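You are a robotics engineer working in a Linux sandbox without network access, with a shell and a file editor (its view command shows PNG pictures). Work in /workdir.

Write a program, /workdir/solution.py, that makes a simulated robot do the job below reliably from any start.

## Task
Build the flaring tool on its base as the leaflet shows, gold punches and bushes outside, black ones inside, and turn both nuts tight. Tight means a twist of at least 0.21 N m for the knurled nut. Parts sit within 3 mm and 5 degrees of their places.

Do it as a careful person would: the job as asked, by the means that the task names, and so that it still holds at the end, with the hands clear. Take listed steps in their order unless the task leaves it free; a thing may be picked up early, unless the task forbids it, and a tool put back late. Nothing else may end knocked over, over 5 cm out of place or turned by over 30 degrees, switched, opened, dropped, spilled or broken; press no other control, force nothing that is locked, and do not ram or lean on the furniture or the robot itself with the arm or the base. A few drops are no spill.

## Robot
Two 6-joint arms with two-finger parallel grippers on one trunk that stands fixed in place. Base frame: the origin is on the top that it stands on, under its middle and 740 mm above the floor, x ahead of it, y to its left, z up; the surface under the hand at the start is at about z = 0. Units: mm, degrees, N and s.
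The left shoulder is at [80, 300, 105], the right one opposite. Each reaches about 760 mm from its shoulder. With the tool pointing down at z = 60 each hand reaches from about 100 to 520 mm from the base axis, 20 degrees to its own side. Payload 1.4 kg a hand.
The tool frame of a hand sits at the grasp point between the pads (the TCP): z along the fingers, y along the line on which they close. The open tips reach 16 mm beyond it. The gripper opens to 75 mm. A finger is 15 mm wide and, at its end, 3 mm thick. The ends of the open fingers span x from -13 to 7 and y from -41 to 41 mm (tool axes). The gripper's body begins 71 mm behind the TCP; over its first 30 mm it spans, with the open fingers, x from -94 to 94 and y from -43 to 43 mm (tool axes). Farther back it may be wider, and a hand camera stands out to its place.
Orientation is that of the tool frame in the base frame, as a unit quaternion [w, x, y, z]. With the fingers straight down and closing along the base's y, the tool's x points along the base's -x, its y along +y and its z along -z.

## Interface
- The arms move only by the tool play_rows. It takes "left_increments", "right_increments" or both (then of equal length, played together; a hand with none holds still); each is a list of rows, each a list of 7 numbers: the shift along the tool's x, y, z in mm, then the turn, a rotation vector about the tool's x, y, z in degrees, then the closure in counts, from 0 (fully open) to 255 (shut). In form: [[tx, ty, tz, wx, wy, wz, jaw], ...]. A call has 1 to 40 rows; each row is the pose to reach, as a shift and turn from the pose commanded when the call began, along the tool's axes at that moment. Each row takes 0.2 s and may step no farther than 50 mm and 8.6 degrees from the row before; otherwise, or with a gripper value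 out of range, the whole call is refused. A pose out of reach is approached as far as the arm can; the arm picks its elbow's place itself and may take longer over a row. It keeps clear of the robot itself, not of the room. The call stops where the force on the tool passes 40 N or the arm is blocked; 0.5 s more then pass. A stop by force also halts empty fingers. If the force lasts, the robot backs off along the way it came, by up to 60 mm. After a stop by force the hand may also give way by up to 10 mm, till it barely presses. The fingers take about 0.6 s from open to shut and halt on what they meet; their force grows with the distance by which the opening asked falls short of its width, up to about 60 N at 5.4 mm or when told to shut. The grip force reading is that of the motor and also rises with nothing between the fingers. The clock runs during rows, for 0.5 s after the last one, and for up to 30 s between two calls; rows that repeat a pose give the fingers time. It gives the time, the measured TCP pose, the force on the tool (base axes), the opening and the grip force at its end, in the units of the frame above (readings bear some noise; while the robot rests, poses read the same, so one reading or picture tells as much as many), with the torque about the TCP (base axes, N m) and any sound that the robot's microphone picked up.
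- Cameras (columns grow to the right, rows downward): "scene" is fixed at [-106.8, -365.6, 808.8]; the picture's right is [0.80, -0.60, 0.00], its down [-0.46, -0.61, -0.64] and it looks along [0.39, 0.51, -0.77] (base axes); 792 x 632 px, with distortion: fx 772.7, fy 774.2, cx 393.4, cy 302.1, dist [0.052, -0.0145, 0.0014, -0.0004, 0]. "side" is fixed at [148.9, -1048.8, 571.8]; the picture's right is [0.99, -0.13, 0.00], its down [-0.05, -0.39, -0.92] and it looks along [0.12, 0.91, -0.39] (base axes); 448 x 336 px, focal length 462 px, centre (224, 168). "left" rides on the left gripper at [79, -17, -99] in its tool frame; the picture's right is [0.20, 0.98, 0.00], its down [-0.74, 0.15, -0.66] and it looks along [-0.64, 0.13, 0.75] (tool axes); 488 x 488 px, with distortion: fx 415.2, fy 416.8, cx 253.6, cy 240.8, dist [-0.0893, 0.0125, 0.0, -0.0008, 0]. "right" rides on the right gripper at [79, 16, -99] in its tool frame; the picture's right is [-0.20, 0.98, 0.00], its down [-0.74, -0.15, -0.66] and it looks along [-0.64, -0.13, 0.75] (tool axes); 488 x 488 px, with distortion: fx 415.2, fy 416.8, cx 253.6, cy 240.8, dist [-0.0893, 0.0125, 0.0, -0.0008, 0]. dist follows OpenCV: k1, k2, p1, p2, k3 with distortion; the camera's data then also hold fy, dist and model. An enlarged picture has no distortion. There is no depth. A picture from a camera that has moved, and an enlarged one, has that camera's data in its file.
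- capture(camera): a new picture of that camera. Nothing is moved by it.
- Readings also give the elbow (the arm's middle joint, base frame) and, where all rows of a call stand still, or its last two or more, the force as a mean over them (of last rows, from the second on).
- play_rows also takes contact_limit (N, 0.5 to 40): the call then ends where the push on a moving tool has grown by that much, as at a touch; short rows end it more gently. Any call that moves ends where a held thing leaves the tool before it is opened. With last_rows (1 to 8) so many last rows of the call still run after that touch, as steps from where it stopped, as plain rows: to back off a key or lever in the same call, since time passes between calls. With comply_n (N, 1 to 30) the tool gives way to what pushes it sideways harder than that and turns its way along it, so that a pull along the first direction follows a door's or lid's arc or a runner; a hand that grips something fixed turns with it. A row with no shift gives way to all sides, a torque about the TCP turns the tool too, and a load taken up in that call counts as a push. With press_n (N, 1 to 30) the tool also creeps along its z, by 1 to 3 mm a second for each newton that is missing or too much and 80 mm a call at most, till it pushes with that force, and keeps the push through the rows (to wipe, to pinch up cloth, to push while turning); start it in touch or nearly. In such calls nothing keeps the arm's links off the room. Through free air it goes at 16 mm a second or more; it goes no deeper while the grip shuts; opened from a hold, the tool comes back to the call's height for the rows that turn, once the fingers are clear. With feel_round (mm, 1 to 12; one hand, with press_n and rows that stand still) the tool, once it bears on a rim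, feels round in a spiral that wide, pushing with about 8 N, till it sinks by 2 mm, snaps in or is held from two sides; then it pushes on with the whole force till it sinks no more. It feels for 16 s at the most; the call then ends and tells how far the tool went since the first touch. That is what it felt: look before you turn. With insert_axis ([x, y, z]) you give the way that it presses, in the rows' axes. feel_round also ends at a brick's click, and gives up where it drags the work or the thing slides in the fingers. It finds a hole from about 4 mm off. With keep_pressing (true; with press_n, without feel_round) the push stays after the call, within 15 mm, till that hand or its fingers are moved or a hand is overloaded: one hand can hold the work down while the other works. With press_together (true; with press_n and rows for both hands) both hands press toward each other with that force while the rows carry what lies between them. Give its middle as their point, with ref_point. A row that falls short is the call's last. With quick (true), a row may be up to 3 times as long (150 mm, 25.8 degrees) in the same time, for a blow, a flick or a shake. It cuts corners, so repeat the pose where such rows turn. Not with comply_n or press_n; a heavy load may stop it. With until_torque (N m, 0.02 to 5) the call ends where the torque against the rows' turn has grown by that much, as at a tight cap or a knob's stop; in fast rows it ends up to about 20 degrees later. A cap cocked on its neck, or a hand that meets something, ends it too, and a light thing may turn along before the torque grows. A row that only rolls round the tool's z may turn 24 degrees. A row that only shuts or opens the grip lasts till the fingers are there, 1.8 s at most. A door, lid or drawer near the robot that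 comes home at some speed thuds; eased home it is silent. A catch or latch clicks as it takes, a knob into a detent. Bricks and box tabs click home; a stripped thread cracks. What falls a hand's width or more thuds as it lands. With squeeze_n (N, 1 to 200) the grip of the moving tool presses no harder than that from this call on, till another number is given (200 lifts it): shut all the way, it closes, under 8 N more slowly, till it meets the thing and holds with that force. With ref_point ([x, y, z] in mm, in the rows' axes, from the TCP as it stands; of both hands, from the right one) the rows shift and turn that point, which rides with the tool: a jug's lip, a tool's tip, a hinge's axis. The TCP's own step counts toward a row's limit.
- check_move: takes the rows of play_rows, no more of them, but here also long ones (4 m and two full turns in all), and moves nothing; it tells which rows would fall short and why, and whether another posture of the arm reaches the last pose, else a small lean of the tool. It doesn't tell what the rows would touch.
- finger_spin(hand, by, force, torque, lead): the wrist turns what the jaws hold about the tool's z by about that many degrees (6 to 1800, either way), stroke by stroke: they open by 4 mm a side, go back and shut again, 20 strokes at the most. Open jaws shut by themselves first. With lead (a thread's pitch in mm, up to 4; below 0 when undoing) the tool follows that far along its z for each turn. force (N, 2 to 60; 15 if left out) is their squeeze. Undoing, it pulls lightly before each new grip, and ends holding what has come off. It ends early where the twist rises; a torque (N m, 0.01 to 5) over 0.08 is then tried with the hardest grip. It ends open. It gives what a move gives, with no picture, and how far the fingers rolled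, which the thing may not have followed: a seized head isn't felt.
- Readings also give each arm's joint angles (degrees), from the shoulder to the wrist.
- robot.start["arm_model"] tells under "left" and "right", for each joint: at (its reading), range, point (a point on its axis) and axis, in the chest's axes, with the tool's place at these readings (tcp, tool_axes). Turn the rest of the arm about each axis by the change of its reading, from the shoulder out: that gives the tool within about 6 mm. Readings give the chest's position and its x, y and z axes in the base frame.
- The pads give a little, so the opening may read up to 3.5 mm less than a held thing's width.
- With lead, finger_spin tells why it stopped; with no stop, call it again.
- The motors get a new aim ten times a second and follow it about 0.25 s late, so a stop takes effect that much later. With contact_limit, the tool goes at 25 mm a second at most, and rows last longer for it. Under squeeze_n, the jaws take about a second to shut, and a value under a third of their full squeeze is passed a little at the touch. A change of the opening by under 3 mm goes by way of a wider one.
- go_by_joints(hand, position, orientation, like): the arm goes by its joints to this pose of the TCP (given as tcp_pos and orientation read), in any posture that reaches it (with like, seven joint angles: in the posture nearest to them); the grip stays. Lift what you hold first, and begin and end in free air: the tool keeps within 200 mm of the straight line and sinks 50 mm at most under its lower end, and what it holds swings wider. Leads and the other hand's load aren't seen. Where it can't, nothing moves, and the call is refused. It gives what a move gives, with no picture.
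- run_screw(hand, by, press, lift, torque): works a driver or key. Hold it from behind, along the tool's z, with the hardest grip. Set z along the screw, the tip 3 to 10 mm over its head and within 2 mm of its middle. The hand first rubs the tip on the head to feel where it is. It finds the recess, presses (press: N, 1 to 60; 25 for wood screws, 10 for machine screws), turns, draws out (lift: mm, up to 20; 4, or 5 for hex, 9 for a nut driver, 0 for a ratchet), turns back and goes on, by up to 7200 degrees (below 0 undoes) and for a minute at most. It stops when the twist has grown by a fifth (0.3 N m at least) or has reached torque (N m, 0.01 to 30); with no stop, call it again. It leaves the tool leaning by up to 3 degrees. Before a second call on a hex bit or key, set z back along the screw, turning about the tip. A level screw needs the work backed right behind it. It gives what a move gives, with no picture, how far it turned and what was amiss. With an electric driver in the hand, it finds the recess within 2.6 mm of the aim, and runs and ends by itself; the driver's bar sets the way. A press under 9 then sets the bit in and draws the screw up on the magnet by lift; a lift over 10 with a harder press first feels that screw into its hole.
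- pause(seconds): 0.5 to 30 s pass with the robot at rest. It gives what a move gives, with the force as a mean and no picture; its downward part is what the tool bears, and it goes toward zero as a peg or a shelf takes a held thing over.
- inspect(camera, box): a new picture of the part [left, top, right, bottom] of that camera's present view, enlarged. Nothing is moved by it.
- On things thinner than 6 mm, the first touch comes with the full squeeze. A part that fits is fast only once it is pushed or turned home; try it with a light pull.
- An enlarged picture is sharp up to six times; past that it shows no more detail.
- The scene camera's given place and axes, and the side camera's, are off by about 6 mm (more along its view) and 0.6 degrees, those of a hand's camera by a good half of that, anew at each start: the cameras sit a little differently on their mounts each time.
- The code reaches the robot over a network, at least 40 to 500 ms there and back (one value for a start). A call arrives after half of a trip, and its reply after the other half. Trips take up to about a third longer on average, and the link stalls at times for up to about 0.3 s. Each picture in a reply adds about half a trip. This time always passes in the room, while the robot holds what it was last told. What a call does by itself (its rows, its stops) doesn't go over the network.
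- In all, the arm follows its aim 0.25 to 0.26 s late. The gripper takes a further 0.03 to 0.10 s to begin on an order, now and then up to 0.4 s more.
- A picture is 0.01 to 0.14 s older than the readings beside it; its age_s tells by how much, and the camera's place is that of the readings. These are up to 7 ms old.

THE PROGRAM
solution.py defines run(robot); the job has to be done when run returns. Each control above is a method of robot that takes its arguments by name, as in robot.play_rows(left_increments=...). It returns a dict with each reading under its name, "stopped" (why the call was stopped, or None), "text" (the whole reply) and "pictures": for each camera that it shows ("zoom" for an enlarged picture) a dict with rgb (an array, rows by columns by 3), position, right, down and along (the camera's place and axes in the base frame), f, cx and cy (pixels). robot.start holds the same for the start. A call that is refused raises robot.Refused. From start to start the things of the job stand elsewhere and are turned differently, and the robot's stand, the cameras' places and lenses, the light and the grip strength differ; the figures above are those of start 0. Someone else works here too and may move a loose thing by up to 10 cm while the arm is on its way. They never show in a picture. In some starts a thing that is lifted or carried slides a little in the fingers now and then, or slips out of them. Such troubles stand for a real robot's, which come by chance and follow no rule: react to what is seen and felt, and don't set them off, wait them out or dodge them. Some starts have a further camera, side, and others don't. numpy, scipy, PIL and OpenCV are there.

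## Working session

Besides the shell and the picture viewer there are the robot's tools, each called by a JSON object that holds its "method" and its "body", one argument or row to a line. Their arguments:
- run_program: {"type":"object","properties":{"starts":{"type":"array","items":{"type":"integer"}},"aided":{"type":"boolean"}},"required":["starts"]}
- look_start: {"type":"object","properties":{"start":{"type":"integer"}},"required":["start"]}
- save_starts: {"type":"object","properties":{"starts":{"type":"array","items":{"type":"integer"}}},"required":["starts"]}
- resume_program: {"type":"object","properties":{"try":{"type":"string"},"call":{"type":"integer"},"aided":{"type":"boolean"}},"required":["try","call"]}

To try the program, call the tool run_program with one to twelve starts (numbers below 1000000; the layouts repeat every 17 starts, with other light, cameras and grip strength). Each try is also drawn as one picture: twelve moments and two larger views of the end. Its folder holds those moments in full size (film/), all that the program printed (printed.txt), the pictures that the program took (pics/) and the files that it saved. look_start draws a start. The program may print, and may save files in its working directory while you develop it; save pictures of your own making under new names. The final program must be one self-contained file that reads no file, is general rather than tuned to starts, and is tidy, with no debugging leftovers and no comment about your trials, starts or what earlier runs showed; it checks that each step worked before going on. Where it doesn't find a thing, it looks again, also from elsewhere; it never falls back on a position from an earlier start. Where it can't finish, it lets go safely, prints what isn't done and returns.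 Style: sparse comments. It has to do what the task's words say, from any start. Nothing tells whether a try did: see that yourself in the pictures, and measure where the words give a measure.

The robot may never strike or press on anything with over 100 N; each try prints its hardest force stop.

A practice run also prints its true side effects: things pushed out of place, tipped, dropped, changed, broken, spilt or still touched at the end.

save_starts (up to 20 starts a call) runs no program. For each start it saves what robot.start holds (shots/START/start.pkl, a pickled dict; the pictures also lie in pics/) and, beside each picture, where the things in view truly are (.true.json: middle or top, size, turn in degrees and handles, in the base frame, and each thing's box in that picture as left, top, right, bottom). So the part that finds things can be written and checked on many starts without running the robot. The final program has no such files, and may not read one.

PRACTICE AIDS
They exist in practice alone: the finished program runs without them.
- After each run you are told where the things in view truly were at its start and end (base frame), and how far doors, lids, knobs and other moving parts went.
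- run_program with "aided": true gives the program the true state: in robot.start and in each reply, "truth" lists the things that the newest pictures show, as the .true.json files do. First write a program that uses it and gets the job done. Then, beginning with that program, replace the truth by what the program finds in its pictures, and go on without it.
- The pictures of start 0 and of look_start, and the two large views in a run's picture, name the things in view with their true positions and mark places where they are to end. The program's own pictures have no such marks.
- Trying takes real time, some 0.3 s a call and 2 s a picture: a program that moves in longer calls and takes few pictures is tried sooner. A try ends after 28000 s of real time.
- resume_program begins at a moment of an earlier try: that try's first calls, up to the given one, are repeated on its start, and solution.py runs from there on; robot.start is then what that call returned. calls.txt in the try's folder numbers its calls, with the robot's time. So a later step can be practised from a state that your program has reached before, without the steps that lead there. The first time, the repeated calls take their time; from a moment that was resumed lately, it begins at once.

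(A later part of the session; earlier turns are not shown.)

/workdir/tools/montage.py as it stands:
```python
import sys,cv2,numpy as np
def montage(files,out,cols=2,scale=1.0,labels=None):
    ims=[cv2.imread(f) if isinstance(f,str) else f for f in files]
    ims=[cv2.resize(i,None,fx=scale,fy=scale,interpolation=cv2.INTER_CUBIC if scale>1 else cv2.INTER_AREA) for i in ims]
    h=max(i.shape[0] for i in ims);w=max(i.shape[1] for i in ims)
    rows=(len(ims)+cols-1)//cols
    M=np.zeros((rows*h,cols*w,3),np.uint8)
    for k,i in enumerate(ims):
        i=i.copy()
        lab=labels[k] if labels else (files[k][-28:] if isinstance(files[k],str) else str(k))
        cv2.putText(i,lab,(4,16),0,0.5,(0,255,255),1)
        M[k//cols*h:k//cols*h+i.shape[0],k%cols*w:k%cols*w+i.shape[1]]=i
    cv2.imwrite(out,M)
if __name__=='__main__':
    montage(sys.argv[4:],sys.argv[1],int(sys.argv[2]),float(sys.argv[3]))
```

{"method": "run_program", "body": {
  "starts": [10]
}}

```text
start 10: the program ran to its end; ended at 122 s after 110 calls; force stops 0; side effects: none; picture: runs/004_start10/film.png
truly, at the start (base frame, mm): tool base middle [361.0, 112.0, 58.0], turned 50.0 degrees; die plate middle [229.0, -188.0, 7.0], turned -96.0 degrees; punch plate middle [368.0, -138.0, 13.0], turned -163.0 degrees; backing plate middle [567.0, -245.0, 26.0], turned -83.0 degrees; gold die bush middle [317.0, 458.0, 34.0], turned -90.0 degrees; gold punch middle [503.0, 171.0, 5.0], turned -64.0 degrees; black die bush middle [317.0, 354.0, 34.0], turned -90.0 degrees; black punch middle [251.0, 287.0, 5.0], turned -124.0 degrees; black die bush middle [317.0, 302.0, 34.0], turned -90.0 degrees; black punch middle [531.0, 441.0, 5.0], turned -147.0 degrees; gold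 die bush middle [317.0, 406.0, 34.0], turned -90.0 degrees; gold punch middle [337.0, 230.0, 5.0], turned -100.0 degrees; dowel pin middle [259.0, 462.0, 20.0], turned 118.0 degrees; brass collar middle [421.0, 406.0, 40.0], turned -90.0 degrees; die spring middle [473.0, 406.0, 54.0], turned -90.0 degrees; dowel pin middle [211.0, 178.0, 20.0], turned 74.0 degrees
truly, at the end (base frame, mm): tool base middle [361.0, 112.0, 58.0], turned 50.0 degrees; die plate middle [229.0, -188.0, 7.0], turned -96.0 degrees; punch plate middle [368.0, -138.0, 13.0], turned -163.0 degrees; backing plate middle [567.0, -245.0, 26.0], turned -83.0 degrees; gold die bush middle [317.0, 458.0, 34.0], turned -90.0 degrees; black die bush middle [317.0, 354.0, 34.0], turned -90.0 degrees; black punch middle [251.0, 287.0, 5.0], turned -124.0 degrees; black die bush middle [317.0, 302.0, 34.0], turned -90.0 degrees; black punch middle [531.0, 441.0, 5.0], turned -147.0 degrees; gold die bush middle [317.0, 406.0, 34.0], turned -90.0 degrees; gold punch middle [337.0, 230.0, 5.0], turned -100.0 degrees; dowel pin middle [259.0, 462.0, 20.0], turned 118.0 degrees; brass collar middle [421.0, 406.0, 40.0], turned -90.0 degrees; die spring middle [473.0, 406.0, 54.0], turned -90.0 degrees; dowel pin middle [211.0, 178.0, 20.0], turned 74.0 degrees; brass collar middle [421.0, 354.0, 40.0], turned -90.0 degrees
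7.5] [-4.1, 1.3, -2.5] 75.0 None []
ax5 +1 real 0.37 t 91.7 [301.4, 149.0, 160.2] [-0.11 -0.23 -1.83] [28.1, 11.6, 0.0, 83.8, 84.4, 90.1, 26.3] [-2.7, 1.4, -2.0] 75.0 None []
ax5 +1 real 0.37 t 92.8 [301.1, 148.8, 160.4] [ 0.   -0.11 -2.52] [28.2, 11.7, 0.0, 83.6, 84.6, 90.0, 25.7] [-0.5, 0.1, -0.8] 75.0 None []
ax5 -1 real 0.36 t 93.8 [299.9, 149.1, 159.8] [ 0.    0.   -2.29] [28.3, 11.6, 0.0, 83.9, 84.6, 90.0, 26.0] [4.0, -1.4, 1.5] 75.0 None []
ax5 -1 real 0.37 t 94.8 [300.5, 149.7, 160.4] [ 0.11  0.11 -1.38] [28.0, 11.6, 0.0, 83.7, 84.8, 90.0, 26.6] [-2.4, 1.4, -3.3] 75.0 None []
ax5 -1 real 0.71 t 95.9 [299.9, 149.4, 160.2] [ 0.11  0.11 -0.46] [28.0, 11.4, 0.0, 84.0, 84.7, 90.0, 27.5] [3.7, -1.7, 2.2] 75.0 None []
ax5 -1 real 0.38 t 96.9 [300.0, 149.3, 160.0] [0.11 0.11 0.46] [27.9, 11.4, 0.0, 84.0, 84.7, 90.0, 28.4] [2.7, -1.5, 1.7] 75.0 None []
ax5 -1 real 0.39 t 98.0 [300.2, 149.1, 159.9] [0.11 0.11 1.6 ] [27.8, 11.4, 0.0, 84.1, 84.7, 90.0, 29.3] [3.5, -2.5, 3.1] 75.0 None []
ax5 +1 real 0.40 t 99.0 [300.0, 148.9, 159.8] [0.11 0.23 1.26] [27.9, 11.4, 0.0, 84.1, 84.7, 90.0, 29.1] [-1.4, -0.4, -0.4] 75.0 None []
ax5 +1 real 0.38 t 100.1 [300.0, 149.6, 159.8] [0.11 0.23 0.46] [27.8, 11.4, 0.0, 84.1, 84.7, 90.0, 28.3] [-0.2, 0.0, -0.4] 75.0 None []
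long real 2.92 t 108.9 [300.1, 149.6, 159.9] [0.11 0.11 0.46] [27.8, 11.4, 0.0, 84.1, 84.7, 90.0, 28.3] [0.1, 0.2, 0.2] 75.0 None []
jaw 0 real 0.74 t 109.9 [300.1, 149.6, 159.9] [0.11 0.11 0.46] [27.8, 11.4, 0.0, 84.1, 84.7, 90.0, 28.3] [0.1, -0.7, -0.5] 75.0 None []
0.5783164501190186
jaw 50 real 0.47 t 111.6 [299.9, 149.3, 159.9] [0.11 0.11 0.34] [27.9, 11.4, 0.0, 84.0, 84.7, 90.0, 28.2] [-0.6, 0.0, -1.5] 60.1 None []
0.5659246444702148
jaw 100 real 0.47 t 113.5 [300.0, 149.5, 159.9] [0.11 0.11 0.11] [27.9, 11.4, 0.0, 84.0, 84.7, 90.0, 28.0] [-1.8, 1.0, -2.3] 46.1 None []
0.5151431560516357
jaw 150 real 0.47 t 115.2 [300.0, 149.4, 159.9] [0.11 0.11 0.11] [27.9, 11.4, 0.0, 84.0, 84.7, 90.0, 28.0] [0.5, -0.1, -0.3] 30.9 None []
0.8155350685119629
jaw 200 real 0.48 t 116.9 [299.9, 149.4, 160.0] [0.11 0.11 0.11] [27.9, 11.4, 0.0, 84.0, 84.7, 90.0, 28.0] [-0.6, 0.0, -0.9] 16.0 None []
0.5881345272064209
jaw 230 real 0.46 t 118.7 [300.1, 149.7, 160.0] [0.11 0.11 0.23] [27.8, 11.4, 0.0, 84.0, 84.7, 90.0, 28.0] [-1.6, 0.0, -0.6] 8.0 None []
0.5839207172393799
jaw 255 real 0.47 t 120.4 [300.1, 149.6, 160.0] [0.11 0.11 0.11] [27.9, 11.4, 0.0, 84.0, 84.7, 90.0, 28.0] [-0.4, -0.1, 0.4] 0.0 None []
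0.5560450553894043
```

```bash
cd /workdir; cut -c1-330 runs/004_start10/printed.txt | sed -n '1p;20,150p' | sed 's/ None \[\]//; s/real //; s/75.0$//'; ls runs/004_start10/pics
```

```text
/workdir/runs/004_start10 ['.link', 'solution.py', 'printed.txt', 'pics'] 2
chest axes: [[1.0, 0.0, 0.0], [0.0, 1.0, 0.0], [0.0, 0.0, 1.0]]
still 0.37 t 0.9 [158.3, 539.0, 131.7] [0.34 0.34 0.23] [-59.0, 1.2, 0.0, 101.9, 76.8, 90.5, -58.7] [0.7, 0.1, 0.9] 
time_s: 0.9
left_tcp_pos: [158.3, 539.0, 131.7]
left_orientation: [-0.003, -0.002, 1.0, 0.003]
left_contact_force: [0.7, 0.1, 0.9]
left_mean force: [0.04, 0.62, -0.12]
left_moment: [-0.04, -0.04, 0.03]
left_width: 
left_finger_force: 0.0
left_joint angles: [-59.0, 1.2, 0.0, 101.9, 76.8, 90.5, -58.7]
left_elbow: [73.2, 322.0, 369.1]
right_tcp_pos: [398.9, -297.1, 131.1]
right_orientation: [0.002, 0.002, 1.0, 0.003]
right_contact_force: [0.7, 1.0, 0.1]
right_mean force: [0.05, 0.12, 0.0]
right_moment: [0.08, -0.06, -0.02]
right_width: 
right_finger_force: 0.0
right_joint angles: [0.3, 24.9, 0.0, 72.7, 82.1, 89.7, 0.5]
right_elbow: [191.0, -298.9, 345.0]
left joints allow a turn about the tool's z of: [50.0, -190.0]
chest position: [-0.0, -0.1, 105.1]
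chest axes: [[1.0, 0.0, 0.0], [0.0, 1.0, 0.0], [0.0, 0.0, 1.0]]
{'stopped': None, 'text': 'left hand would fall short: row 1, 2, 3 (row 1: joint 4 at its end (1 is at the shoulder); short by 52.0 mm and 0.0 degrees; no clear posture reaches the last pose from here)', 'left hand would fall short': 'row 1, 2, 3 (row 1: joint 4 at its end (1 is at the shoulder); short by 52.0 mm and 0.0 degrees
gbj 0.79 t 3.3 [300.2, 149.2, 160.3] [-0.34 -0.11 -0.34] [27.8, 11.1, 0.0, 84.4, 84.2, 89.7, 27.5] [-4.1, 3.0, -2.9] 
time_s: 3.3
left_tcp_pos: [300.2, 149.2, 160.3]
left_orientation: [0.001, 0.003, 1.0, -0.003]
left_contact_force: [-4.1, 3.0, -2.9]
left_moment: [-0.07, -0.02, -0.07]
left_width: 
left_finger_force: 0.1
left_joint angles: [27.8, 11.1, 0.0, 84.4, 84.2, 89.7, 27.5]
left_elbow: [123.1, 267.2, 364.0]
right_tcp_pos: [398.8, -297.2, 131.2]
right_orientation: [0.002, 0.002, 1.0, 0.003]
right_contact_force: [0.2, 0.2, 1.0]
right_moment: [-0.01, 0.03, -0.02]
right_width: 
right_finger_force: 0.0
right_joint angles: [0.3, 24.9, 0.0, 72.7, 82.2, 89.7, 0.5]
right_elbow: [191.0, -298.9, 345.0]
chest position: [-0.0, -0.1, 105.1]
chest axes: [[1.0, -0.0001, 0.0], [0.0001, 1.0, 0.0], [0.0, 0.0, 1.0]]
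pause 0.88 t 6.1 [300.5, 148.9, 160.3] [-0.46 -0.11 -0.34] [27.9, 11.2, 0.0, 84.3, 84.2, 89.6, 27.5] [-2.4, 1.4, -1.7] 
ax0 +1 0.81 t 7.1 [300.1, 148.6, 160.2] [-0.46 -0.11 -0.34] [27.9, 11.2, 0.0, 84.3, 84.3, 89.6, 27.5] [-0.3, 0.6, -0.1] 
ax0 +1 0.42 t 8.2 [299.1, 149.1, 159.7] [-0.46  0.   -0.23] [27.9, 11.0, 0.0, 84.6, 84.2, 89.7, 27.6] [3.8, -1.8, 2.5] 
ax0 +1 0.47 t 9.2 [299.0, 149.1, 159.7] [-0.46  0.   -0.23] [27.9, 11.0, 0.0, 84.6, 84.3, 89.7, 27.6] [3.4, -1.2, 1.5] 
ax0 +1 0.38 t 10.3 [296.9, 149.5, 160.3] [-0.46  0.11 -0.23] [28.0, 10.6, 0.0, 85.0, 84.3, 89.7, 27.7] [3.6, -2.9, 1.2] 
ax0 +1 0.37 t 11.4 [295.4, 148.9, 159.9] [-0.34  0.23 -0.34] [28.2, 10.5, 0.0, 85.3, 84.3, 89.7, 27.9] [3.2, -0.3, 1.4] 
ax0 +1 0.72 t 12.4 [294.6, 149.6, 159.5] [-0.34  0.23 -0.34] [28.2, 10.3, 0.0, 85.5, 84.3, 89.7, 27.9] [4.3, -0.2, 2.2] 
ax0 -1 0.38 t 13.5 [295.3, 149.3, 160.2] [-0.34  0.11 -0.23] [28.2, 10.4, 0.0, 85.2, 84.3, 89.7, 28.0] [-3.7, 1.6, -3.8] 
ax0 -1 0.36 t 14.5 [295.4, 149.1, 160.3] [-0.34  0.11 -0.23] [28.2, 10.4, 0.0, 85.2, 84.3, 89.7, 28.0] [-2.4, 1.0, -2.2] 
ax0 -1 0.38 t 15.5 [296.3, 149.1, 160.2] [-0.34  0.11 -0.11] [28.2, 10.5, 0.0, 85.1, 84.3, 89.7, 28.0] [-3.2, 1.7, -2.1] 
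ax0 -1 0.37 t 16.6 [297.1, 148.8, 160.2] [-0.34  0.   -0.11] [28.1, 10.7, 0.0, 84.8, 84.3, 89.7, 28.0] [-2.7, 1.5, -2.0] 
ax0 -1 0.73 t 17.6 [298.4, 149.2, 160.3] [-0.46  0.    0.11] [27.9, 10.8, 0.0, 84.7, 84.3, 89.7, 28.0] [-4.1, 0.8, -2.6] 
ax0 -1 0.37 t 18.7 [299.4, 149.3, 161.6] [-0.46  0.    0.23] [27.8, 11.0, 0.0, 84.1, 84.6, 89.7, 27.9] [-5.0, 2.2, -3.7] 
ax0 -1 0.36 t 19.7 [300.4, 148.9, 160.7] [-0.46  0.    0.11] [27.8, 11.3, 0.0, 83.9, 84.6, 89.7, 27.9] [-4.0, 2.5, -1.6] 
ax0 -1 0.40 t 20.8 [301.3, 149.3, 160.2] [-0.23  0.11  0.23] [27.7, 11.5, 0.0, 83.9, 84.5, 89.7, 27.9] [-3.4, 1.3, -2.5] 
ax0 +1 0.35 t 21.8 [301.1, 149.1, 160.3] [-0.23  0.11  0.11] [27.7, 11.5, 0.0, 83.9, 84.5, 89.7, 27.9] [-1.9, 0.9, -1.6] 
ax0 +1 0.80 t 22.8 [300.3, 148.8, 160.2] [-0.23  0.11  0.11] [27.8, 11.4, 0.0, 84.0, 84.5, 89.7, 27.9] [2.7, -1.4, 1.7] 
ax1 +1 0.37 t 23.8 [299.6, 149.7, 160.2] [-0.23  0.23  0.11] [27.7, 11.3, 0.0, 84.2, 84.5, 89.7, 27.9] [3.4, -2.4, 1.6] 
ax1 +1 0.37 t 24.9 [299.9, 151.2, 159.5] [-0.23  0.34  0.23] [27.5, 11.2, 0.0, 84.4, 84.5, 89.7, 27.7] [3.0, -2.4, 2.3] 
ax1 +1 0.39 t 25.9 [298.3, 152.1, 159.5] [-0.23  0.34  0.23] [27.4, 10.9, 0.0, 84.8, 84.5, 89.7, 27.6] [2.9, -2.7, 1.8] 
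ax1 +1 0.38 t 27.0 [298.6, 153.4, 159.9] [-0.23  0.34  0.23] [27.2, 10.8, 0.0, 84.9, 84.6, 89.7, 27.4] [-2.2, 1.1, -2.3] 
ax1 +1 0.72 t 28.0 [298.8, 154.0, 159.9] [-0.23  0.34  0.23] [27.1, 10.7, 0.0, 84.9, 84.5, 89.7, 27.3] [-0.6, -0.6, -1.6] 
ax1 +1 0.39 t 29.1 [299.1, 154.9, 160.2] [-0.23  0.34  0.23] [27.0, 10.7, 0.0, 84.9, 84.5, 89.7, 27.2] [1.2, -2.1, -0.2] 
ax1 -1 0.35 t 30.1 [299.0, 154.8, 159.9] [-0.23  0.34  0.23] [27.0, 10.7, 0.0, 85.0, 84.5, 89.7, 27.2] [3.1, -1.6, 2.3] 
ax1 -1 0.36 t 31.1 [299.5, 153.6, 161.0] [-0.34  0.11  0.11] [27.1, 10.7, 0.0, 84.7, 84.5, 89.7, 27.2] [-3.1, 2.2, -2.2] 
ax1 -1 0.38 t 32.1 [299.2, 153.1, 161.1] [-0.34  0.11  0.  ] [27.3, 10.7, 0.0, 84.6, 84.5, 89.7, 27.2] [-2.0, 2.2, -0.4] 
ax1 -1 0.75 t 33.1 [300.3, 151.3, 161.1] [-0.46  0.   -0.23] [27.5, 11.1, 0.0, 84.1, 84.6, 89.7, 27.3] [-4.4, 2.5, -2.1] 
ax1 -1 0.37 t 34.2 [299.5, 150.7, 160.3] [-0.34  0.11 -0.34] [27.7, 11.1, 0.0, 84.4, 84.5, 89.7, 27.4] [2.4, -0.2, 2.5] 
ax1 -1 0.38 t 35.2 [299.8, 150.2, 160.0] [-0.34  0.23 -0.34] [27.7, 11.3, 0.0, 84.2, 84.6, 89.7, 27.4] [-4.6, 2.9, -2.6] 
ax1 -1 0.37 t 36.3 [300.6, 149.6, 160.5] [-0.34  0.   -0.34] [27.7, 11.4, 0.0, 84.0, 84.5, 89.7, 27.4] [-3.1, 2.1, -2.6] 
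ax1 -1 0.38 t 37.4 [300.2, 148.2, 160.4] [-0.34  0.   -0.34] [28.0, 11.4, 0.0, 84.0, 84.5, 89.7, 27.6] [-1.2, 1.5, 0.6] 
ax1 +1 0.72 t 38.4 [300.1, 149.0, 160.2] [-0.34  0.11 -0.34] [27.9, 11.3, 0.0, 84.1, 84.5, 89.7, 27.6] [0.2, 1.2, -0.2] 
ax1 +1 0.38 t 39.4 [300.1, 149.8, 160.1] [-0.34  0.11 -0.11] [27.7, 11.3, 0.0, 84.1, 84.5, 89.7, 27.6] [1.9, -1.6, 1.8] 
ax2 +1 0.37 t 40.5 [299.9, 149.1, 160.0] [-0.34  0.11 -0.23] [27.9, 11.3, 0.0, 84.2, 84.5, 89.7, 27.6] [1.6, -0.2, 1.4] 
ax2 +1 0.36 t 41.5 [299.8, 149.2, 160.0] [-0.34  0.11 -0.34] [27.9, 11.3, 0.0, 84.2, 84.5, 89.7, 27.6] [1.3, -0.2, 0.9] 
ax2 +1 0.37 t 42.5 [299.3, 149.4, 157.7] [-0.23  0.34 -0.23] [27.9, 11.3, 0.0, 84.7, 84.1, 89.7, 27.6] [3.2, -2.0, 2.8] 
ax2 +1 0.71 t 43.6 [298.5, 149.2, 156.3] [-0.11  0.34 -0.34] [28.0, 11.2, 0.0, 85.1, 83.9, 89.7, 27.7] [3.7, -1.3, 2.3] 
ax2 +1 0.36 t 44.6 [298.7, 149.6, 155.2] [-0.11  0.34 -0.23] [27.9, 11.2, 0.0, 85.4, 83.7, 89.7, 27.7] [3.4, -2.1, 1.6] 
ax2 +1 0.37 t 45.6 [298.9, 149.7, 153.6] [-0.11  0.34 -0.23] [27.9, 11.2, 0.0, 85.8, 83.3, 89.7, 27.7] [3.2, -1.2, 2.4] 
ax2 -1 0.37 t 46.6 [299.0, 149.6, 154.3] [-0.23  0.34 -0.23] [27.8, 11.2, 0.0, 85.7, 83.4, 89.7, 27.7] [3.5, -0.8, 0.2] 
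ax2 -1 0.37 t 47.7 [298.9, 149.6, 154.8] [-0.23  0.34 -0.23] [27.8, 11.1, 0.0, 85.7, 83.4, 89.7, 27.7] [2.4, -1.1, 0.3] 
ax2 -1 0.73 t 48.7 [299.2, 149.8, 155.8] [-0.23  0.23 -0.23] [27.8, 11.1, 0.0, 85.4, 83.6, 89.7, 27.7] [0.4, -0.2, -1.9] 
ax2 -1 0.36 t 49.8 [299.0, 148.8, 157.1] [-0.34  0.11 -0.34] [27.9, 11.1, 0.0, 85.1, 83.8, 89.7, 27.7] [-0.9, 0.5, -1.5] 
ax2 -1 0.36 t 50.8 [299.1, 148.8, 157.2] [-0.34  0.11 -0.34] [27.9, 11.1, 0.0, 85.1, 83.8, 89.7, 27.7] [-1.1, 1.2, -1.2] 
ax2 -1 0.36 t 51.8 [299.5, 149.2, 158.2] [-0.34  0.   -0.23] [27.9, 11.1, 0.0, 84.8, 84.0, 89.7, 27.7] [-1.9, 2.0, -1.5] 
ax2 -1 0.37 t 52.9 [299.4, 149.3, 160.7] [-0.34  0.   -0.23] [27.9, 11.1, 0.0, 84.3, 84.5, 89.7, 27.7] [-2.8, 1.8, -3.6] 
ax2 -1 0.74 t 53.9 [299.7, 148.7, 161.6] [-0.46 -0.11 -0.23] [28.0, 11.2, 0.0, 83.9, 84.7, 89.7, 27.7] [-3.2, 3.2, -2.4] 
ax2 +1 0.38 t 55.0 [299.2, 149.0, 161.1] [-0.34  0.   -0.34] [28.0, 11.2, 0.0, 84.1, 84.6, 89.7, 27.7] [1.9, -0.8, 0.6] 
ax2 +1 0.37 t 56.0 [299.5, 149.5, 160.7] [-0.34  0.11 -0.23] [27.8, 11.2, 0.0, 84.2, 84.6, 89.7, 27.7] [0.5, -0.2, 0.6] 
ax0 +10 0.41 t 57.0 [289.4, 150.5, 158.5] [-0.11  0.34 -0.34] [28.6, 9.3, 0.0, 86.9, 84.0, 89.7, 28.3] [5.5, -2.0, 1.7] 
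ax0 -10 0.39 t 58.1 [298.9, 149.2, 159.2] [-0.34  0.11  0.11] [27.9, 11.0, 0.0, 84.7, 84.2, 89.7, 28.0] [-5.6, 1.8, -1.5] 
ax0 -10 0.72 t 59.1 [309.1, 149.3, 159.4] [-0.46 -0.11  0.23] [27.1, 13.0, 0.0, 82.3, 84.5, 89.7, 27.3] [-3.9, 1.1, -3.7] 
ax0 +10 0.38 t 60.1 [299.4, 150.3, 158.8] [-0.23  0.34 -0.23] [27.7, 11.3, 0.0, 84.5, 84.4, 89.7, 27.5] [3.6, -1.5, 3.2] 
ax1 +10 0.39 t 61.1 [298.6, 159.4, 159.3] [-0.11  0.34  0.23] [26.3, 10.2, 0.0, 85.7, 84.3, 89.7, 26.5] [1.7, -1.8, 0.1] 
ax1 -10 0.38 t 62.2 [298.3, 150.8, 160.1] [-0.34  0.   -0.34] [27.8, 10.8, 0.0, 84.8, 84.4, 89.7, 27.5] [-3.6, 2.0, -2.6] 
ax1 -10 0.38 t 63.2 [299.4, 140.9, 160.0] [-0.34 -0.11 -0.34] [29.2, 11.9, 0.0, 83.4, 84.4, 89.7, 28.9] [-0.7, 1.6, -0.7] 
ax1 +10 0.81 t 64.2 [297.8, 150.5, 159.0] [-0.23  0.34  0.23] [27.8, 10.9, 0.0, 85.0, 84.3, 89.7, 28.0] [4.2, -2.8, 1.6] 
ax2 +10 0.38 t 65.2 [298.2, 150.3, 149.7] [-0.11  0.46  0.23] [27.8, 10.8, 0.0, 87.1, 82.3, 89.7, 28.0] [4.1, -2.3, 1.5] 
ax2 -10 0.37 t 66.2 [299.0, 149.2, 160.4] [-0.34  0.    0.11] [27.9, 10.9, 0.0, 84.5, 84.3, 89.7, 28.0] [-4.1, 1.6, -2.9] 
ax2 -10 0.37 t 67.3 [299.9, 149.2, 170.0] [-0.34  0.    0.11] [27.8, 11.5, 0.0, 81.6, 86.8, 89.7, 28.0] [-3.3, 1.2, -3.3] 
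ax2 +10 0.39 t 68.3 [299.4, 149.3, 160.8] [-0.11  0.23  0.11] [27.9, 11.5, 0.0, 83.8, 84.9, 89.7, 28.0] [4.4, -2.1, 1.9] 
ax3 +1 0.71 t 69.3 [299.8, 149.4, 160.6] [-0.46  0.23  0.34] [27.7, 11.2, 0.0, 84.2, 84.5, 89.5, 28.0] [4.6, -2.2, 2.8] 
ax3 +1 0.40 t 70.4 [300.1, 149.6, 160.2] [-1.72  0.23  0.  ] [27.1, 10.8, 0.0, 84.7, 83.8, 88.4, 27.1] [0.2, -0.6, -1.5] 
ax3 +1 0.38 t 71.4 [299.9, 150.2, 161.1] [-2.41  0.    0.34] [26.7, 10.2, 0.0, 85.3, 83.4, 87.8, 27.0] [3.0, -1.6, 2.1] 
ax3 -1 0.39 t 72.5 [299.2, 149.1, 161.1] [-2.06 -0.11  0.11] [27.1, 10.3, 0.0, 85.2, 83.5, 88.2, 27.3] [-3.1, 1.9, -2.7] 
ax3 -1 0.40 t 73.5 [300.8, 149.2, 161.2] [-1.26  0.11  0.  ] [27.3, 11.1, 0.0, 84.2, 84.2, 88.8, 27.3] [-3.9, 3.3, -2.7] 
ax3 -1 0.73 t 74.6 [300.4, 149.6, 160.1] [-0.57 -0.23 -0.34] [27.7, 11.0, 0.0, 84.4, 84.1, 89.5, 27.3] [0.3, 0.6, 0.5] 
ax3 -1 0.37 t 75.6 [300.0, 148.6, 160.2] [ 0.92 -0.23 -0.34] [28.6, 11.8, 0.0, 83.5, 85.0, 90.9, 28.2] [3.1, -1.6, 2.2] 
ax3 -1 0.42 t 76.9 [299.7, 149.5, 160.2] [1.72 0.11 0.  ] [28.7, 12.2, 0.0, 83.1, 85.7, 91.4, 28.7] [-2.7, 2.4, -2.7] 
ax3 +1 0.37 t 77.9 [299.9, 149.9, 160.0] [1.38 0.34 0.23] [28.4, 12.1, 0.0, 83.2, 85.6, 91.1, 28.6] [1.8, -2.5, 2.0] 
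ax3 +1 0.38 t 78.9 [299.4, 149.9, 159.7] [0.34 0.34 0.11] [27.9, 11.5, 0.0, 84.0, 84.9, 90.1, 28.0] [3.7, -3.2, 2.4] 
ax4 +1 0.72 t 80.0 [299.5, 150.3, 159.8] [0.11 0.69 0.34] [27.6, 11.7, 0.0, 83.9, 85.1, 89.7, 28.0] [-3.4, 1.3, -1.8] 
ax4 +1 0.36 t 81.0 [299.9, 150.7, 159.7] [0.   1.6  0.23] [27.3, 12.5, 0.0, 83.1, 85.8, 89.2, 27.5] [-5.1, 3.1, -2.9] 
ax4 +1 0.43 t 82.2 [299.9, 150.8, 160.1] [0.   2.64 0.46] [27.1, 13.4, 0.0, 82.1, 86.9, 88.8, 27.4] [2.2, -2.4, 1.8] 
ax4 -1 0.37 t 83.3 [298.7, 150.6, 159.2] [0.   2.18 0.23] [27.3, 12.8, 0.0, 82.9, 86.3, 89.0, 27.4] [5.1, -2.6, 1.9] 
ax4 -1 0.40 t 84.4 [298.7, 151.2, 159.8] [0.11 1.38 0.  ] [27.5, 12.0, 0.0, 83.5, 85.7, 89.5, 27.5] [5.5, -1.4, 2.6] 
ax4 -1 0.75 t 85.4 [298.9, 150.7, 159.8] [-0.23  0.46 -0.23] [27.7, 11.3, 0.0, 84.3, 84.7, 89.7, 27.4] [4.8, -1.4, 2.3] 
ax4 -1 0.41 t 86.5 [299.0, 150.6, 159.4] [ 0.   -0.69 -0.23] [28.0, 10.5, 0.0, 85.2, 83.7, 90.3, 27.7] [0.9, -0.4, 0.3] 
ax4 -1 0.36 t 87.5 [299.2, 150.2, 159.6] [ 0.23 -1.72 -0.34] [28.4, 9.8, 0.0, 85.8, 83.0, 90.9, 28.0] [5.0, -2.0, 2.0] 
ax4 +1 0.37 t 88.5 [300.1, 149.8, 159.5] [ 0.34 -1.26 -0.11] [28.3, 10.3, 0.0, 85.2, 83.4, 90.8, 28.2] [0.6, 1.0, 0.1] 
ax4 +1 0.38 t 89.6 [300.7, 149.9, 159.4] [ 0.11 -0.34  0.11] [27.9, 11.1, 0.0, 84.5, 84.1, 90.3, 28.0] [-5.5, 1.7, -3.7] 
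ax5 +1 0.74 t 90.7 [301.0, 149.2, 159.4] [ 0.23 -0.11 -0.69] [28.1, 11.6, 0.0, 83.9, 84.5, 90.3, 27.5] [-4.1, 1.3, -2.5] 
ax5 +1 0.37 t 91.7 [301.4, 149.0, 160.2] [-0.11 -0.23 -1.83] [28.1, 11.6, 0.0, 83.8, 84.4, 90.1, 26.3] [-2.7, 1.4, -2.0] 
ax5 +1 0.37 t 92.8 [301.1, 148.8, 160.4] [ 0.   -0.11 -2.52] [28.2, 11.7, 0.0, 83.6, 84.6, 90.0, 25.7] [-0.5, 0.1, -0.8] 
ax5 -1 0.36 t 93.8 [299.9, 149.1, 159.8] [ 0.    0.   -2.29] [28.3, 11.6, 0.0, 83.9, 84.6, 90.0, 26.0] [4.0, -1.4, 1.5] 
ax5 -1 0.37 t 94.8 [300.5, 149.7, 160.4] [ 0.11  0.11 -1.38] [28.0, 11.6, 0.0, 83.7, 84.8, 90.0, 26.6] [-2.4, 1.4, -3.3] 
000_left.json
000_left.png
000_right.json
000_right.png
000_scene.json
000_scene.png
000_side.json
000_side.png
117_left.json
117_left.png
119_left.json
119_left.png
121_left.json
121_left.png
124_left.json
124_left.png
126_left.json
126_left.png
128_left.json
128_left.png
130_left.json
130_left.png
131_scene.json
131_scene.png
```

```bash
cd /workdir; python3 tools/montage.py viz/m1.png 3 1 runs/004_start10/pics/{117,119,121,124,126,130}_left.png; python3 - <<'E'
import cv2
a=cv2.imread('/workdir/runs/004_start10/pics/131_scene.png'); cv2.imwrite('/workdir/viz/m2.png',a)
E
sed -n 45p runs/004_start10/printed.txt | cut -c1-900
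```

```text
gbj real 0.79 t 3.3 [300.2, 149.2, 160.3] [-0.34 -0.11 -0.34] [27.8, 11.1, 0.0, 84.4, 84.2, 89.7, 27.5] [-4.1, 3.0, -2.9] 75.0 None []
```

View /workdir/viz/m1.png

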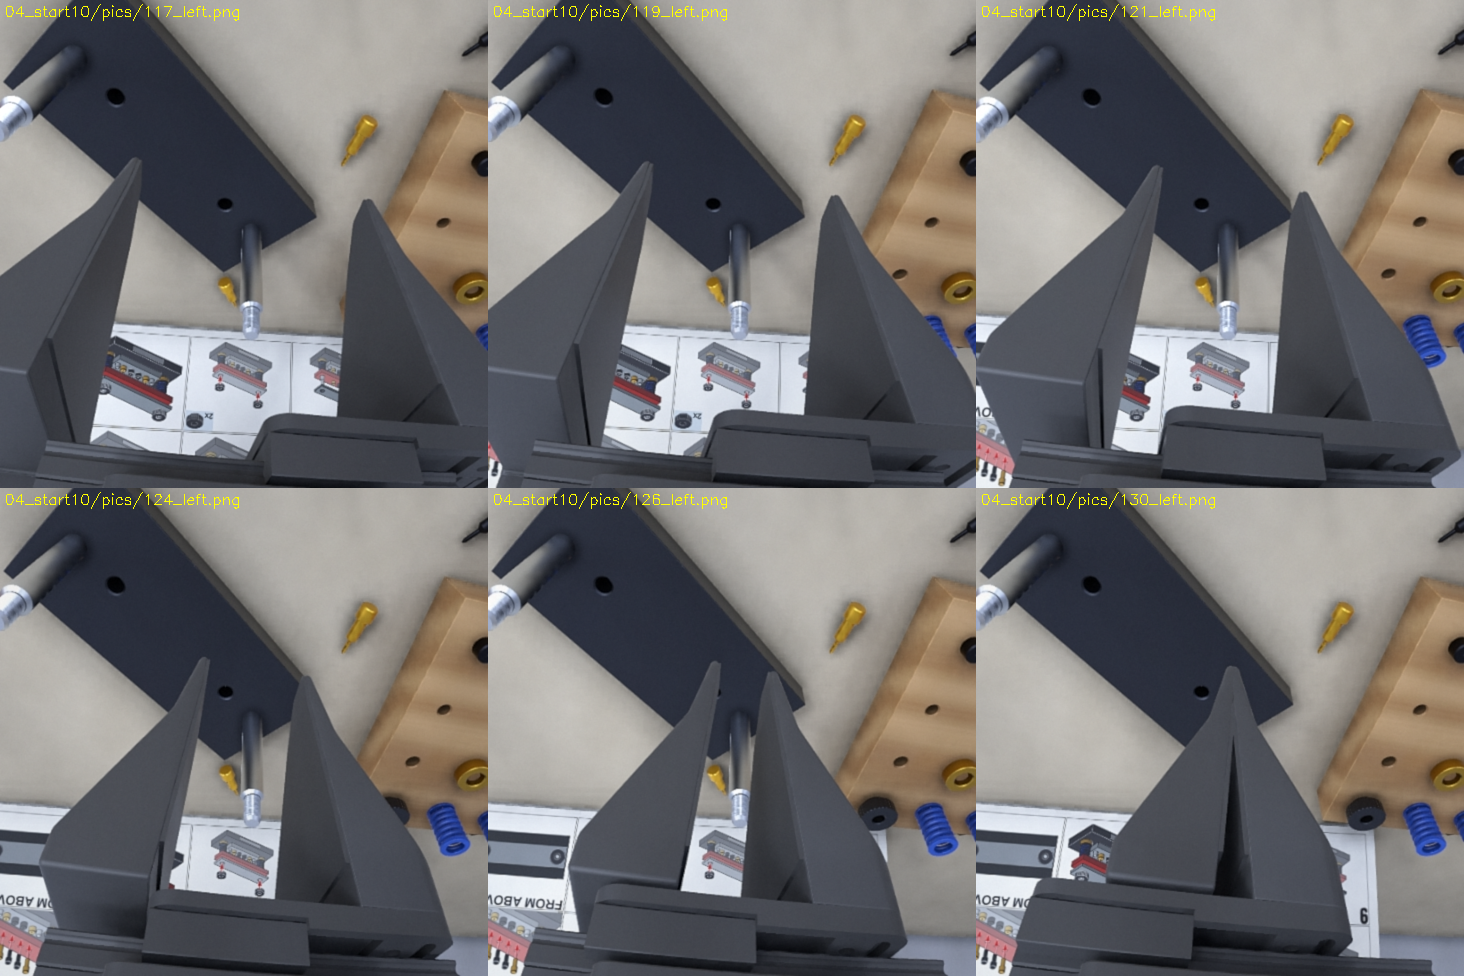

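```bash
cd /workdir; mkdir -p dev; cat > dev/common.py <<'E'
import numpy as np, cv2, json, pickle, glob, os
from scipy.spatial.transform import Rotation as Rot
def q2R(q): return Rot.from_quat([q[1],q[2],q[3],q[0]]).as_matrix()
def R2q(R):
    x,y,z,w=Rot.from_matrix(R).as_quat(); return [float(w),float(x),float(y),float(z)]
def rv(v): return Rot.from_rotvec(np.radians(v)).as_matrix()
def tr(R=None,p=(0,0,0)):
    T=np.eye(4); T[:3,3]=p
    if R is not None: T[:3,:3]=R
    return T
DOWN=np.diag([-1.,1,-1])
def load(path):
    d=json.load(open(path.replace('.png','.json'))); d['rgb']=cv2.imread(path)[:,:,::-1].copy(); return d
class Cam:
    def __init__(s,p):
        R=np.array([p['right'],p['down'],p['along']],float).T
        u,_,vt=np.linalg.svd(R); s.T=tr(u@vt,p['position'])
        s.f=np.array([p['f'],p.get('fy',p['f'])]); s.c=np.array([p['cx'],p['cy']])
        s.d=np.array(p['dist'],float) if 'dist' in p else None
        s.rgb=p['rgb']
    def proj_cam(s,X):
        x=X[...,:2]/X[...,2:3]
        if s.d is not None:
            k1,k2,p1,p2,k3=s.d; r2=(x**2).sum(-1); a,b=x[...,0],x[...,1]
            k=1+r2*(k1+r2*(k2+r2*k3))
            x=np.stack([a*k+2*p1*a*b+p2*(r2+2*a*a),b*k+p1*(r2+2*b*b)+2*p2*a*b],-1)
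        return x*s.f+s.c
    def proj(s,P):
        return s.proj_cam((np.asarray(P,float)-s.T[:3,3])@s.T[:3,:3])
    def ray(s,uv):
        uv=np.asarray(uv,float); x=(uv-s.c)/s.f
        if s.d is not None:
            for _ in range(8):
                x=x-(s.proj_cam(np.concatenate([x,np.ones_like(x[...,:1])],-1))-uv)/s.f
        return np.concatenate([x,np.ones_like(x[...,:1])],-1)@s.T[:3,:3].T
    def hit(s,uv,z):
        d=s.ray(uv); return s.T[:3,3]+d*((z-s.T[2,3])/d[...,2:3])
def rectify(cam,T,xr,yr,res=0.2,grid=10):
    xs=np.arange(xr[0],xr[1],res); ys=np.arange(yr[0],yr[1],res)
    X,Y=np.meshgrid(xs,ys); P=np.stack([X,Y,0*X],-1)@T[:3,:3].T+T[:3,3]
    uv=cam.proj(P).astype(np.float32)
    im=cv2.remap(cam.rgb[:,:,::-1],uv[...,0],uv[...,1],cv2.INTER_CUBIC)
    if grid:
        o=im.copy()
        for x in range(int(np.ceil(xr[0]/grid))*grid,int(xr[1]),grid):
            u=int(round((x-xr[0])/res)); cv2.line(o,(u,0),(u,len(ys)),(0,255,0) if x else (0,0,255),1); cv2.putText(im,str(x),(u+1,12),0,0.4,(0,255,255))
        for y in range(int(np.ceil(yr[0]/grid))*grid,int(yr[1]),grid):
            v=int(round((y-yr[0])/res)); cv2.line(o,(0,v),(len(xs),v),(0,255,0) if y else (0,0,255),1); cv2.putText(im,str(y),(1,v-1),0,0.4,(0,255,255))
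        im=cv2.addWeighted(im,0.75,o,0.25,0)
    return im
E
cat > solution.py <<'E'
import sys; sys.path.insert(0,'/workdir/dev')
from common import *
def run(robot):
    log=[]
    def go(hand,p,R):
        try: r=robot.go_by_joints(hand=hand,position=[float(v) for v in p],orientation=R2q(R))
        except robot.Refused as e: print('refused',p,e); return None
        return r
    scene=Cam(robot.start['pictures']['scene'])
    # side view of the fingers
    for R,p in [(np.array([[0,0,1],[1,0,0],[0,1,0]],float),[480,300,300])]:
        r=go('left',p,R)
        if r:
            uv=scene.proj(np.array(p)-R[:,2]*50)
            for h in (130,50):
                if h==50: uv=scene.proj(np.array(p)-R[:,2]*10)
                z=robot.inspect(camera='scene',box=[int(uv[0]-h),int(uv[1]-h),int(uv[0]+h),int(uv[1]+h)]); log.append(('side',r,z['pictures']['zoom']))
            r=robot.play_rows(left_increments=[[0,0,0,0,0,0,255]])
            z=robot.inspect(camera='scene',box=[int(uv[0]-h),int(uv[1]-h),int(uv[0]+h),int(uv[1]+h)]); log.append(('side',r,z['pictures']['zoom']))
    R=np.array([[0,0,1],[0,1,0],[-1,0,0]],float); p=[480,300,300]
    r=go('left',p,R)
    for j in (255,200,0):
        r=robot.play_rows(left_increments=[[0,0,0,0,0,0,j]])
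        uv=scene.proj(np.array(p)-R[:,2]*20); h=60
        z=robot.inspect(camera='scene',box=[int(uv[0]-h),int(uv[1]-h),int(uv[0]+h),int(uv[1]+h)]); log.append(('top',r,z['pictures']['zoom']))
    rng=np.random.default_rng(0)
    for k in range(45):
        yaw=rng.uniform(-100,100); pitch=rng.uniform(-35,25); roll=rng.uniform(-25,25)
        R=rv([0,0,yaw])@rv([roll,pitch,0])@DOWN
        c=np.array([350,380,35.])+rng.uniform(-20,20,3)*[1,1,0]
        d=R@np.array([-0.45,0.1,0.89])
        p=c-d*rng.uniform(220,300)-R@np.array([79,-17,-99])
        if p[2]<110: continue
        r=go('left',p,R)
        if not r: continue
        r=robot.pause(seconds=0.5)
        z=robot.capture(camera='left'); log.append(('board',r,z['pictures']['left']))
    pickle.dump(log,open('log.pkl','wb'))
E
```

```text
(no output)
```

{"method": "run_program", "body": {
  "starts": [10]
}}

```text
start 10: the program ran to its end; ended at 97 s after 105 calls; force stops 0; side effects: none; picture: runs/005_start10/film.png
truly, at the start (base frame, mm): tool base middle [361.0, 112.0, 58.0], turned 50.0 degrees; die plate middle [229.0, -188.0, 7.0], turned -96.0 degrees; punch plate middle [368.0, -138.0, 13.0], turned -163.0 degrees; backing plate middle [567.0, -245.0, 26.0], turned -83.0 degrees; gold die bush middle [317.0, 458.0, 34.0], turned -90.0 degrees; gold punch middle [503.0, 171.0, 5.0], turned -64.0 degrees; black die bush middle [317.0, 354.0, 34.0], turned -90.0 degrees; black punch middle [251.0, 287.0, 5.0], turned -124.0 degrees; black die bush middle [317.0, 302.0, 34.0], turned -90.0 degrees; black punch middle [531.0, 441.0, 5.0], turned -147.0 degrees; gold die bush middle [317.0, 406.0, 34.0], turned -90.0 degrees; gold punch middle [337.0, 230.0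, 5.0], turned -100.0 degrees; dowel pin middle [259.0, 462.0, 20.0], turned 118.0 degrees; brass collar middle [421.0, 406.0, 40.0], turned -90.0 degrees; die spring middle [473.0, 406.0, 54.0], turned -90.0 degrees; dowel pin middle [211.0, 178.0, 20.0], turned 74.0 degrees
truly, at the end (base frame, mm): tool base middle [361.0, 112.0, 58.0], turned 50.0 degrees; die plate middle [229.0, -188.0, 7.0], turned -96.0 degrees; punch plate middle [368.0, -138.0, 13.0], turned -163.0 degrees; backing plate middle [567.0, -245.0, 26.0], turned -83.0 degrees; gold die bush middle [317.0, 458.0, 34.0], turned -90.0 degrees; gold punch middle [503.0, 171.0, 5.0], turned -64.0 degrees; black die bush middle [317.0, 354.0, 34.0], turned -90.0 degrees; black punch middle [251.0, 287.0, 5.0], turned -124.0 degrees; black die bush middle [317.0, 302.0, 34.0], turned -90.0 degrees; black punch middle [531.0, 441.0, 5.0], turned -147.0 degrees; gold die bush middle [317.0, 406.0, 34.0], turned -90.0 degrees; gold punch middle [337.0, 230.0, 5.0], turned -100.0 degrees; dowel pin middle [259.0, 462.0, 20.0], turned 118.0 degrees; brass collar middle [421.0, 406.0, 40.0], turned -90.0 degrees; die spring middle [473.0, 406.0, 54.0], turned -90.0 degrees; dowel pin middle [211.0, 178.0, 20.0], turned 74.0 degrees
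refused [374.90141524 313.16460176 124.23106816] it found no way there; nothing moved
refused [340.89902927 322.68773982 168.28006442] it found no way there; nothing moved
refused [335.42322335 394.76957147 139.30935115] it found no way there; nothing moved
refused [378.32939244 382.25818074 182.14723576] it found no way there; nothing moved
refused [364.06979234 392.98221003 195.01782697] it found no way there; nothing moved
refused [328.57625345 331.82151277 199.15381171] it found no way there; nothing moved
refused [433.58682201 266.04600821 130.57926028] it found no way there; nothing moved
refused [344.25325634 391.04884889 154.57387437] it found no way there; nothing moved
refused [365.09782133 438.45857139 138.55829674] it found no way there; nothing moved
refused [345.86391608 292.70782563 159.80215729] it found no way there; nothing moved
refused [403.81938076 349.25780144 139.70237367] it found no way there; nothing moved
refused [364.88906876 457.4973097  173.57162044] it found no way there; nothing moved
refused [376.40297371 334.75506544 134.43294265] it found no way there; nothing moved
refused [335.84035804 347.89109697 184.65912429] it found no way there; nothing moved
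refused [388.40704128 424.04382416 193.3702943 ] it found no way there; nothing moved
refused [328.68016904 338.6489325  146.56078292] it found no way there; nothing moved
refused [357.74167729 382.38287533 188.57272671] it found no way there; nothing moved
refused [348.86063464 370.40032197 165.89446118] it found no way there; nothing moved
refused [406.2039984  305.79811677 189.70567225] it found no way there; nothing moved
refused [339.7526346  345.20269794 146.0285363 ] it found no way there; nothing moved
refused [328.02868734 440.01368405 191.11740085] it found no way there; nothing moved
```

```bash
cd /workdir; cat > /tmp/a.py <<'E'
import sys; sys.path[:0]=['/workdir/dev','/workdir/tools']
from common import *
from montage import montage
log=pickle.load(open('runs/005_start10/log.pkl','rb'))
ims=[]
for tag,r,p in log[:6]:
    cam=Cam(p); T=tr(q2R(r['left_orientation']),r['left_tcp_pos'])
    if tag=='side':
        A=T@tr(np.array([[1,0,0],[0,0,-1],[0,1,0]],float),[0,r['left_width']/2,0])
    else: A=T@tr(np.array([[0,0,1],[1,0,0],[0,1,0]],float),[0,0,0])
    if len(ims)==0: ims.append(rectify(cam,A,(-140,110),(-190,40),0.45,20))
    else: ims.append(rectify(cam,A,(-60,50),(-70,30),0.2))
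montage(ims,'viz/m1.png',3)
montage([p['rgb'][:,:,::-1] for t,r,p in log if t=='board'],'viz/m2.png',6,0.5)
E
python3 /tmp/a.py
```

```text
(no output)
```

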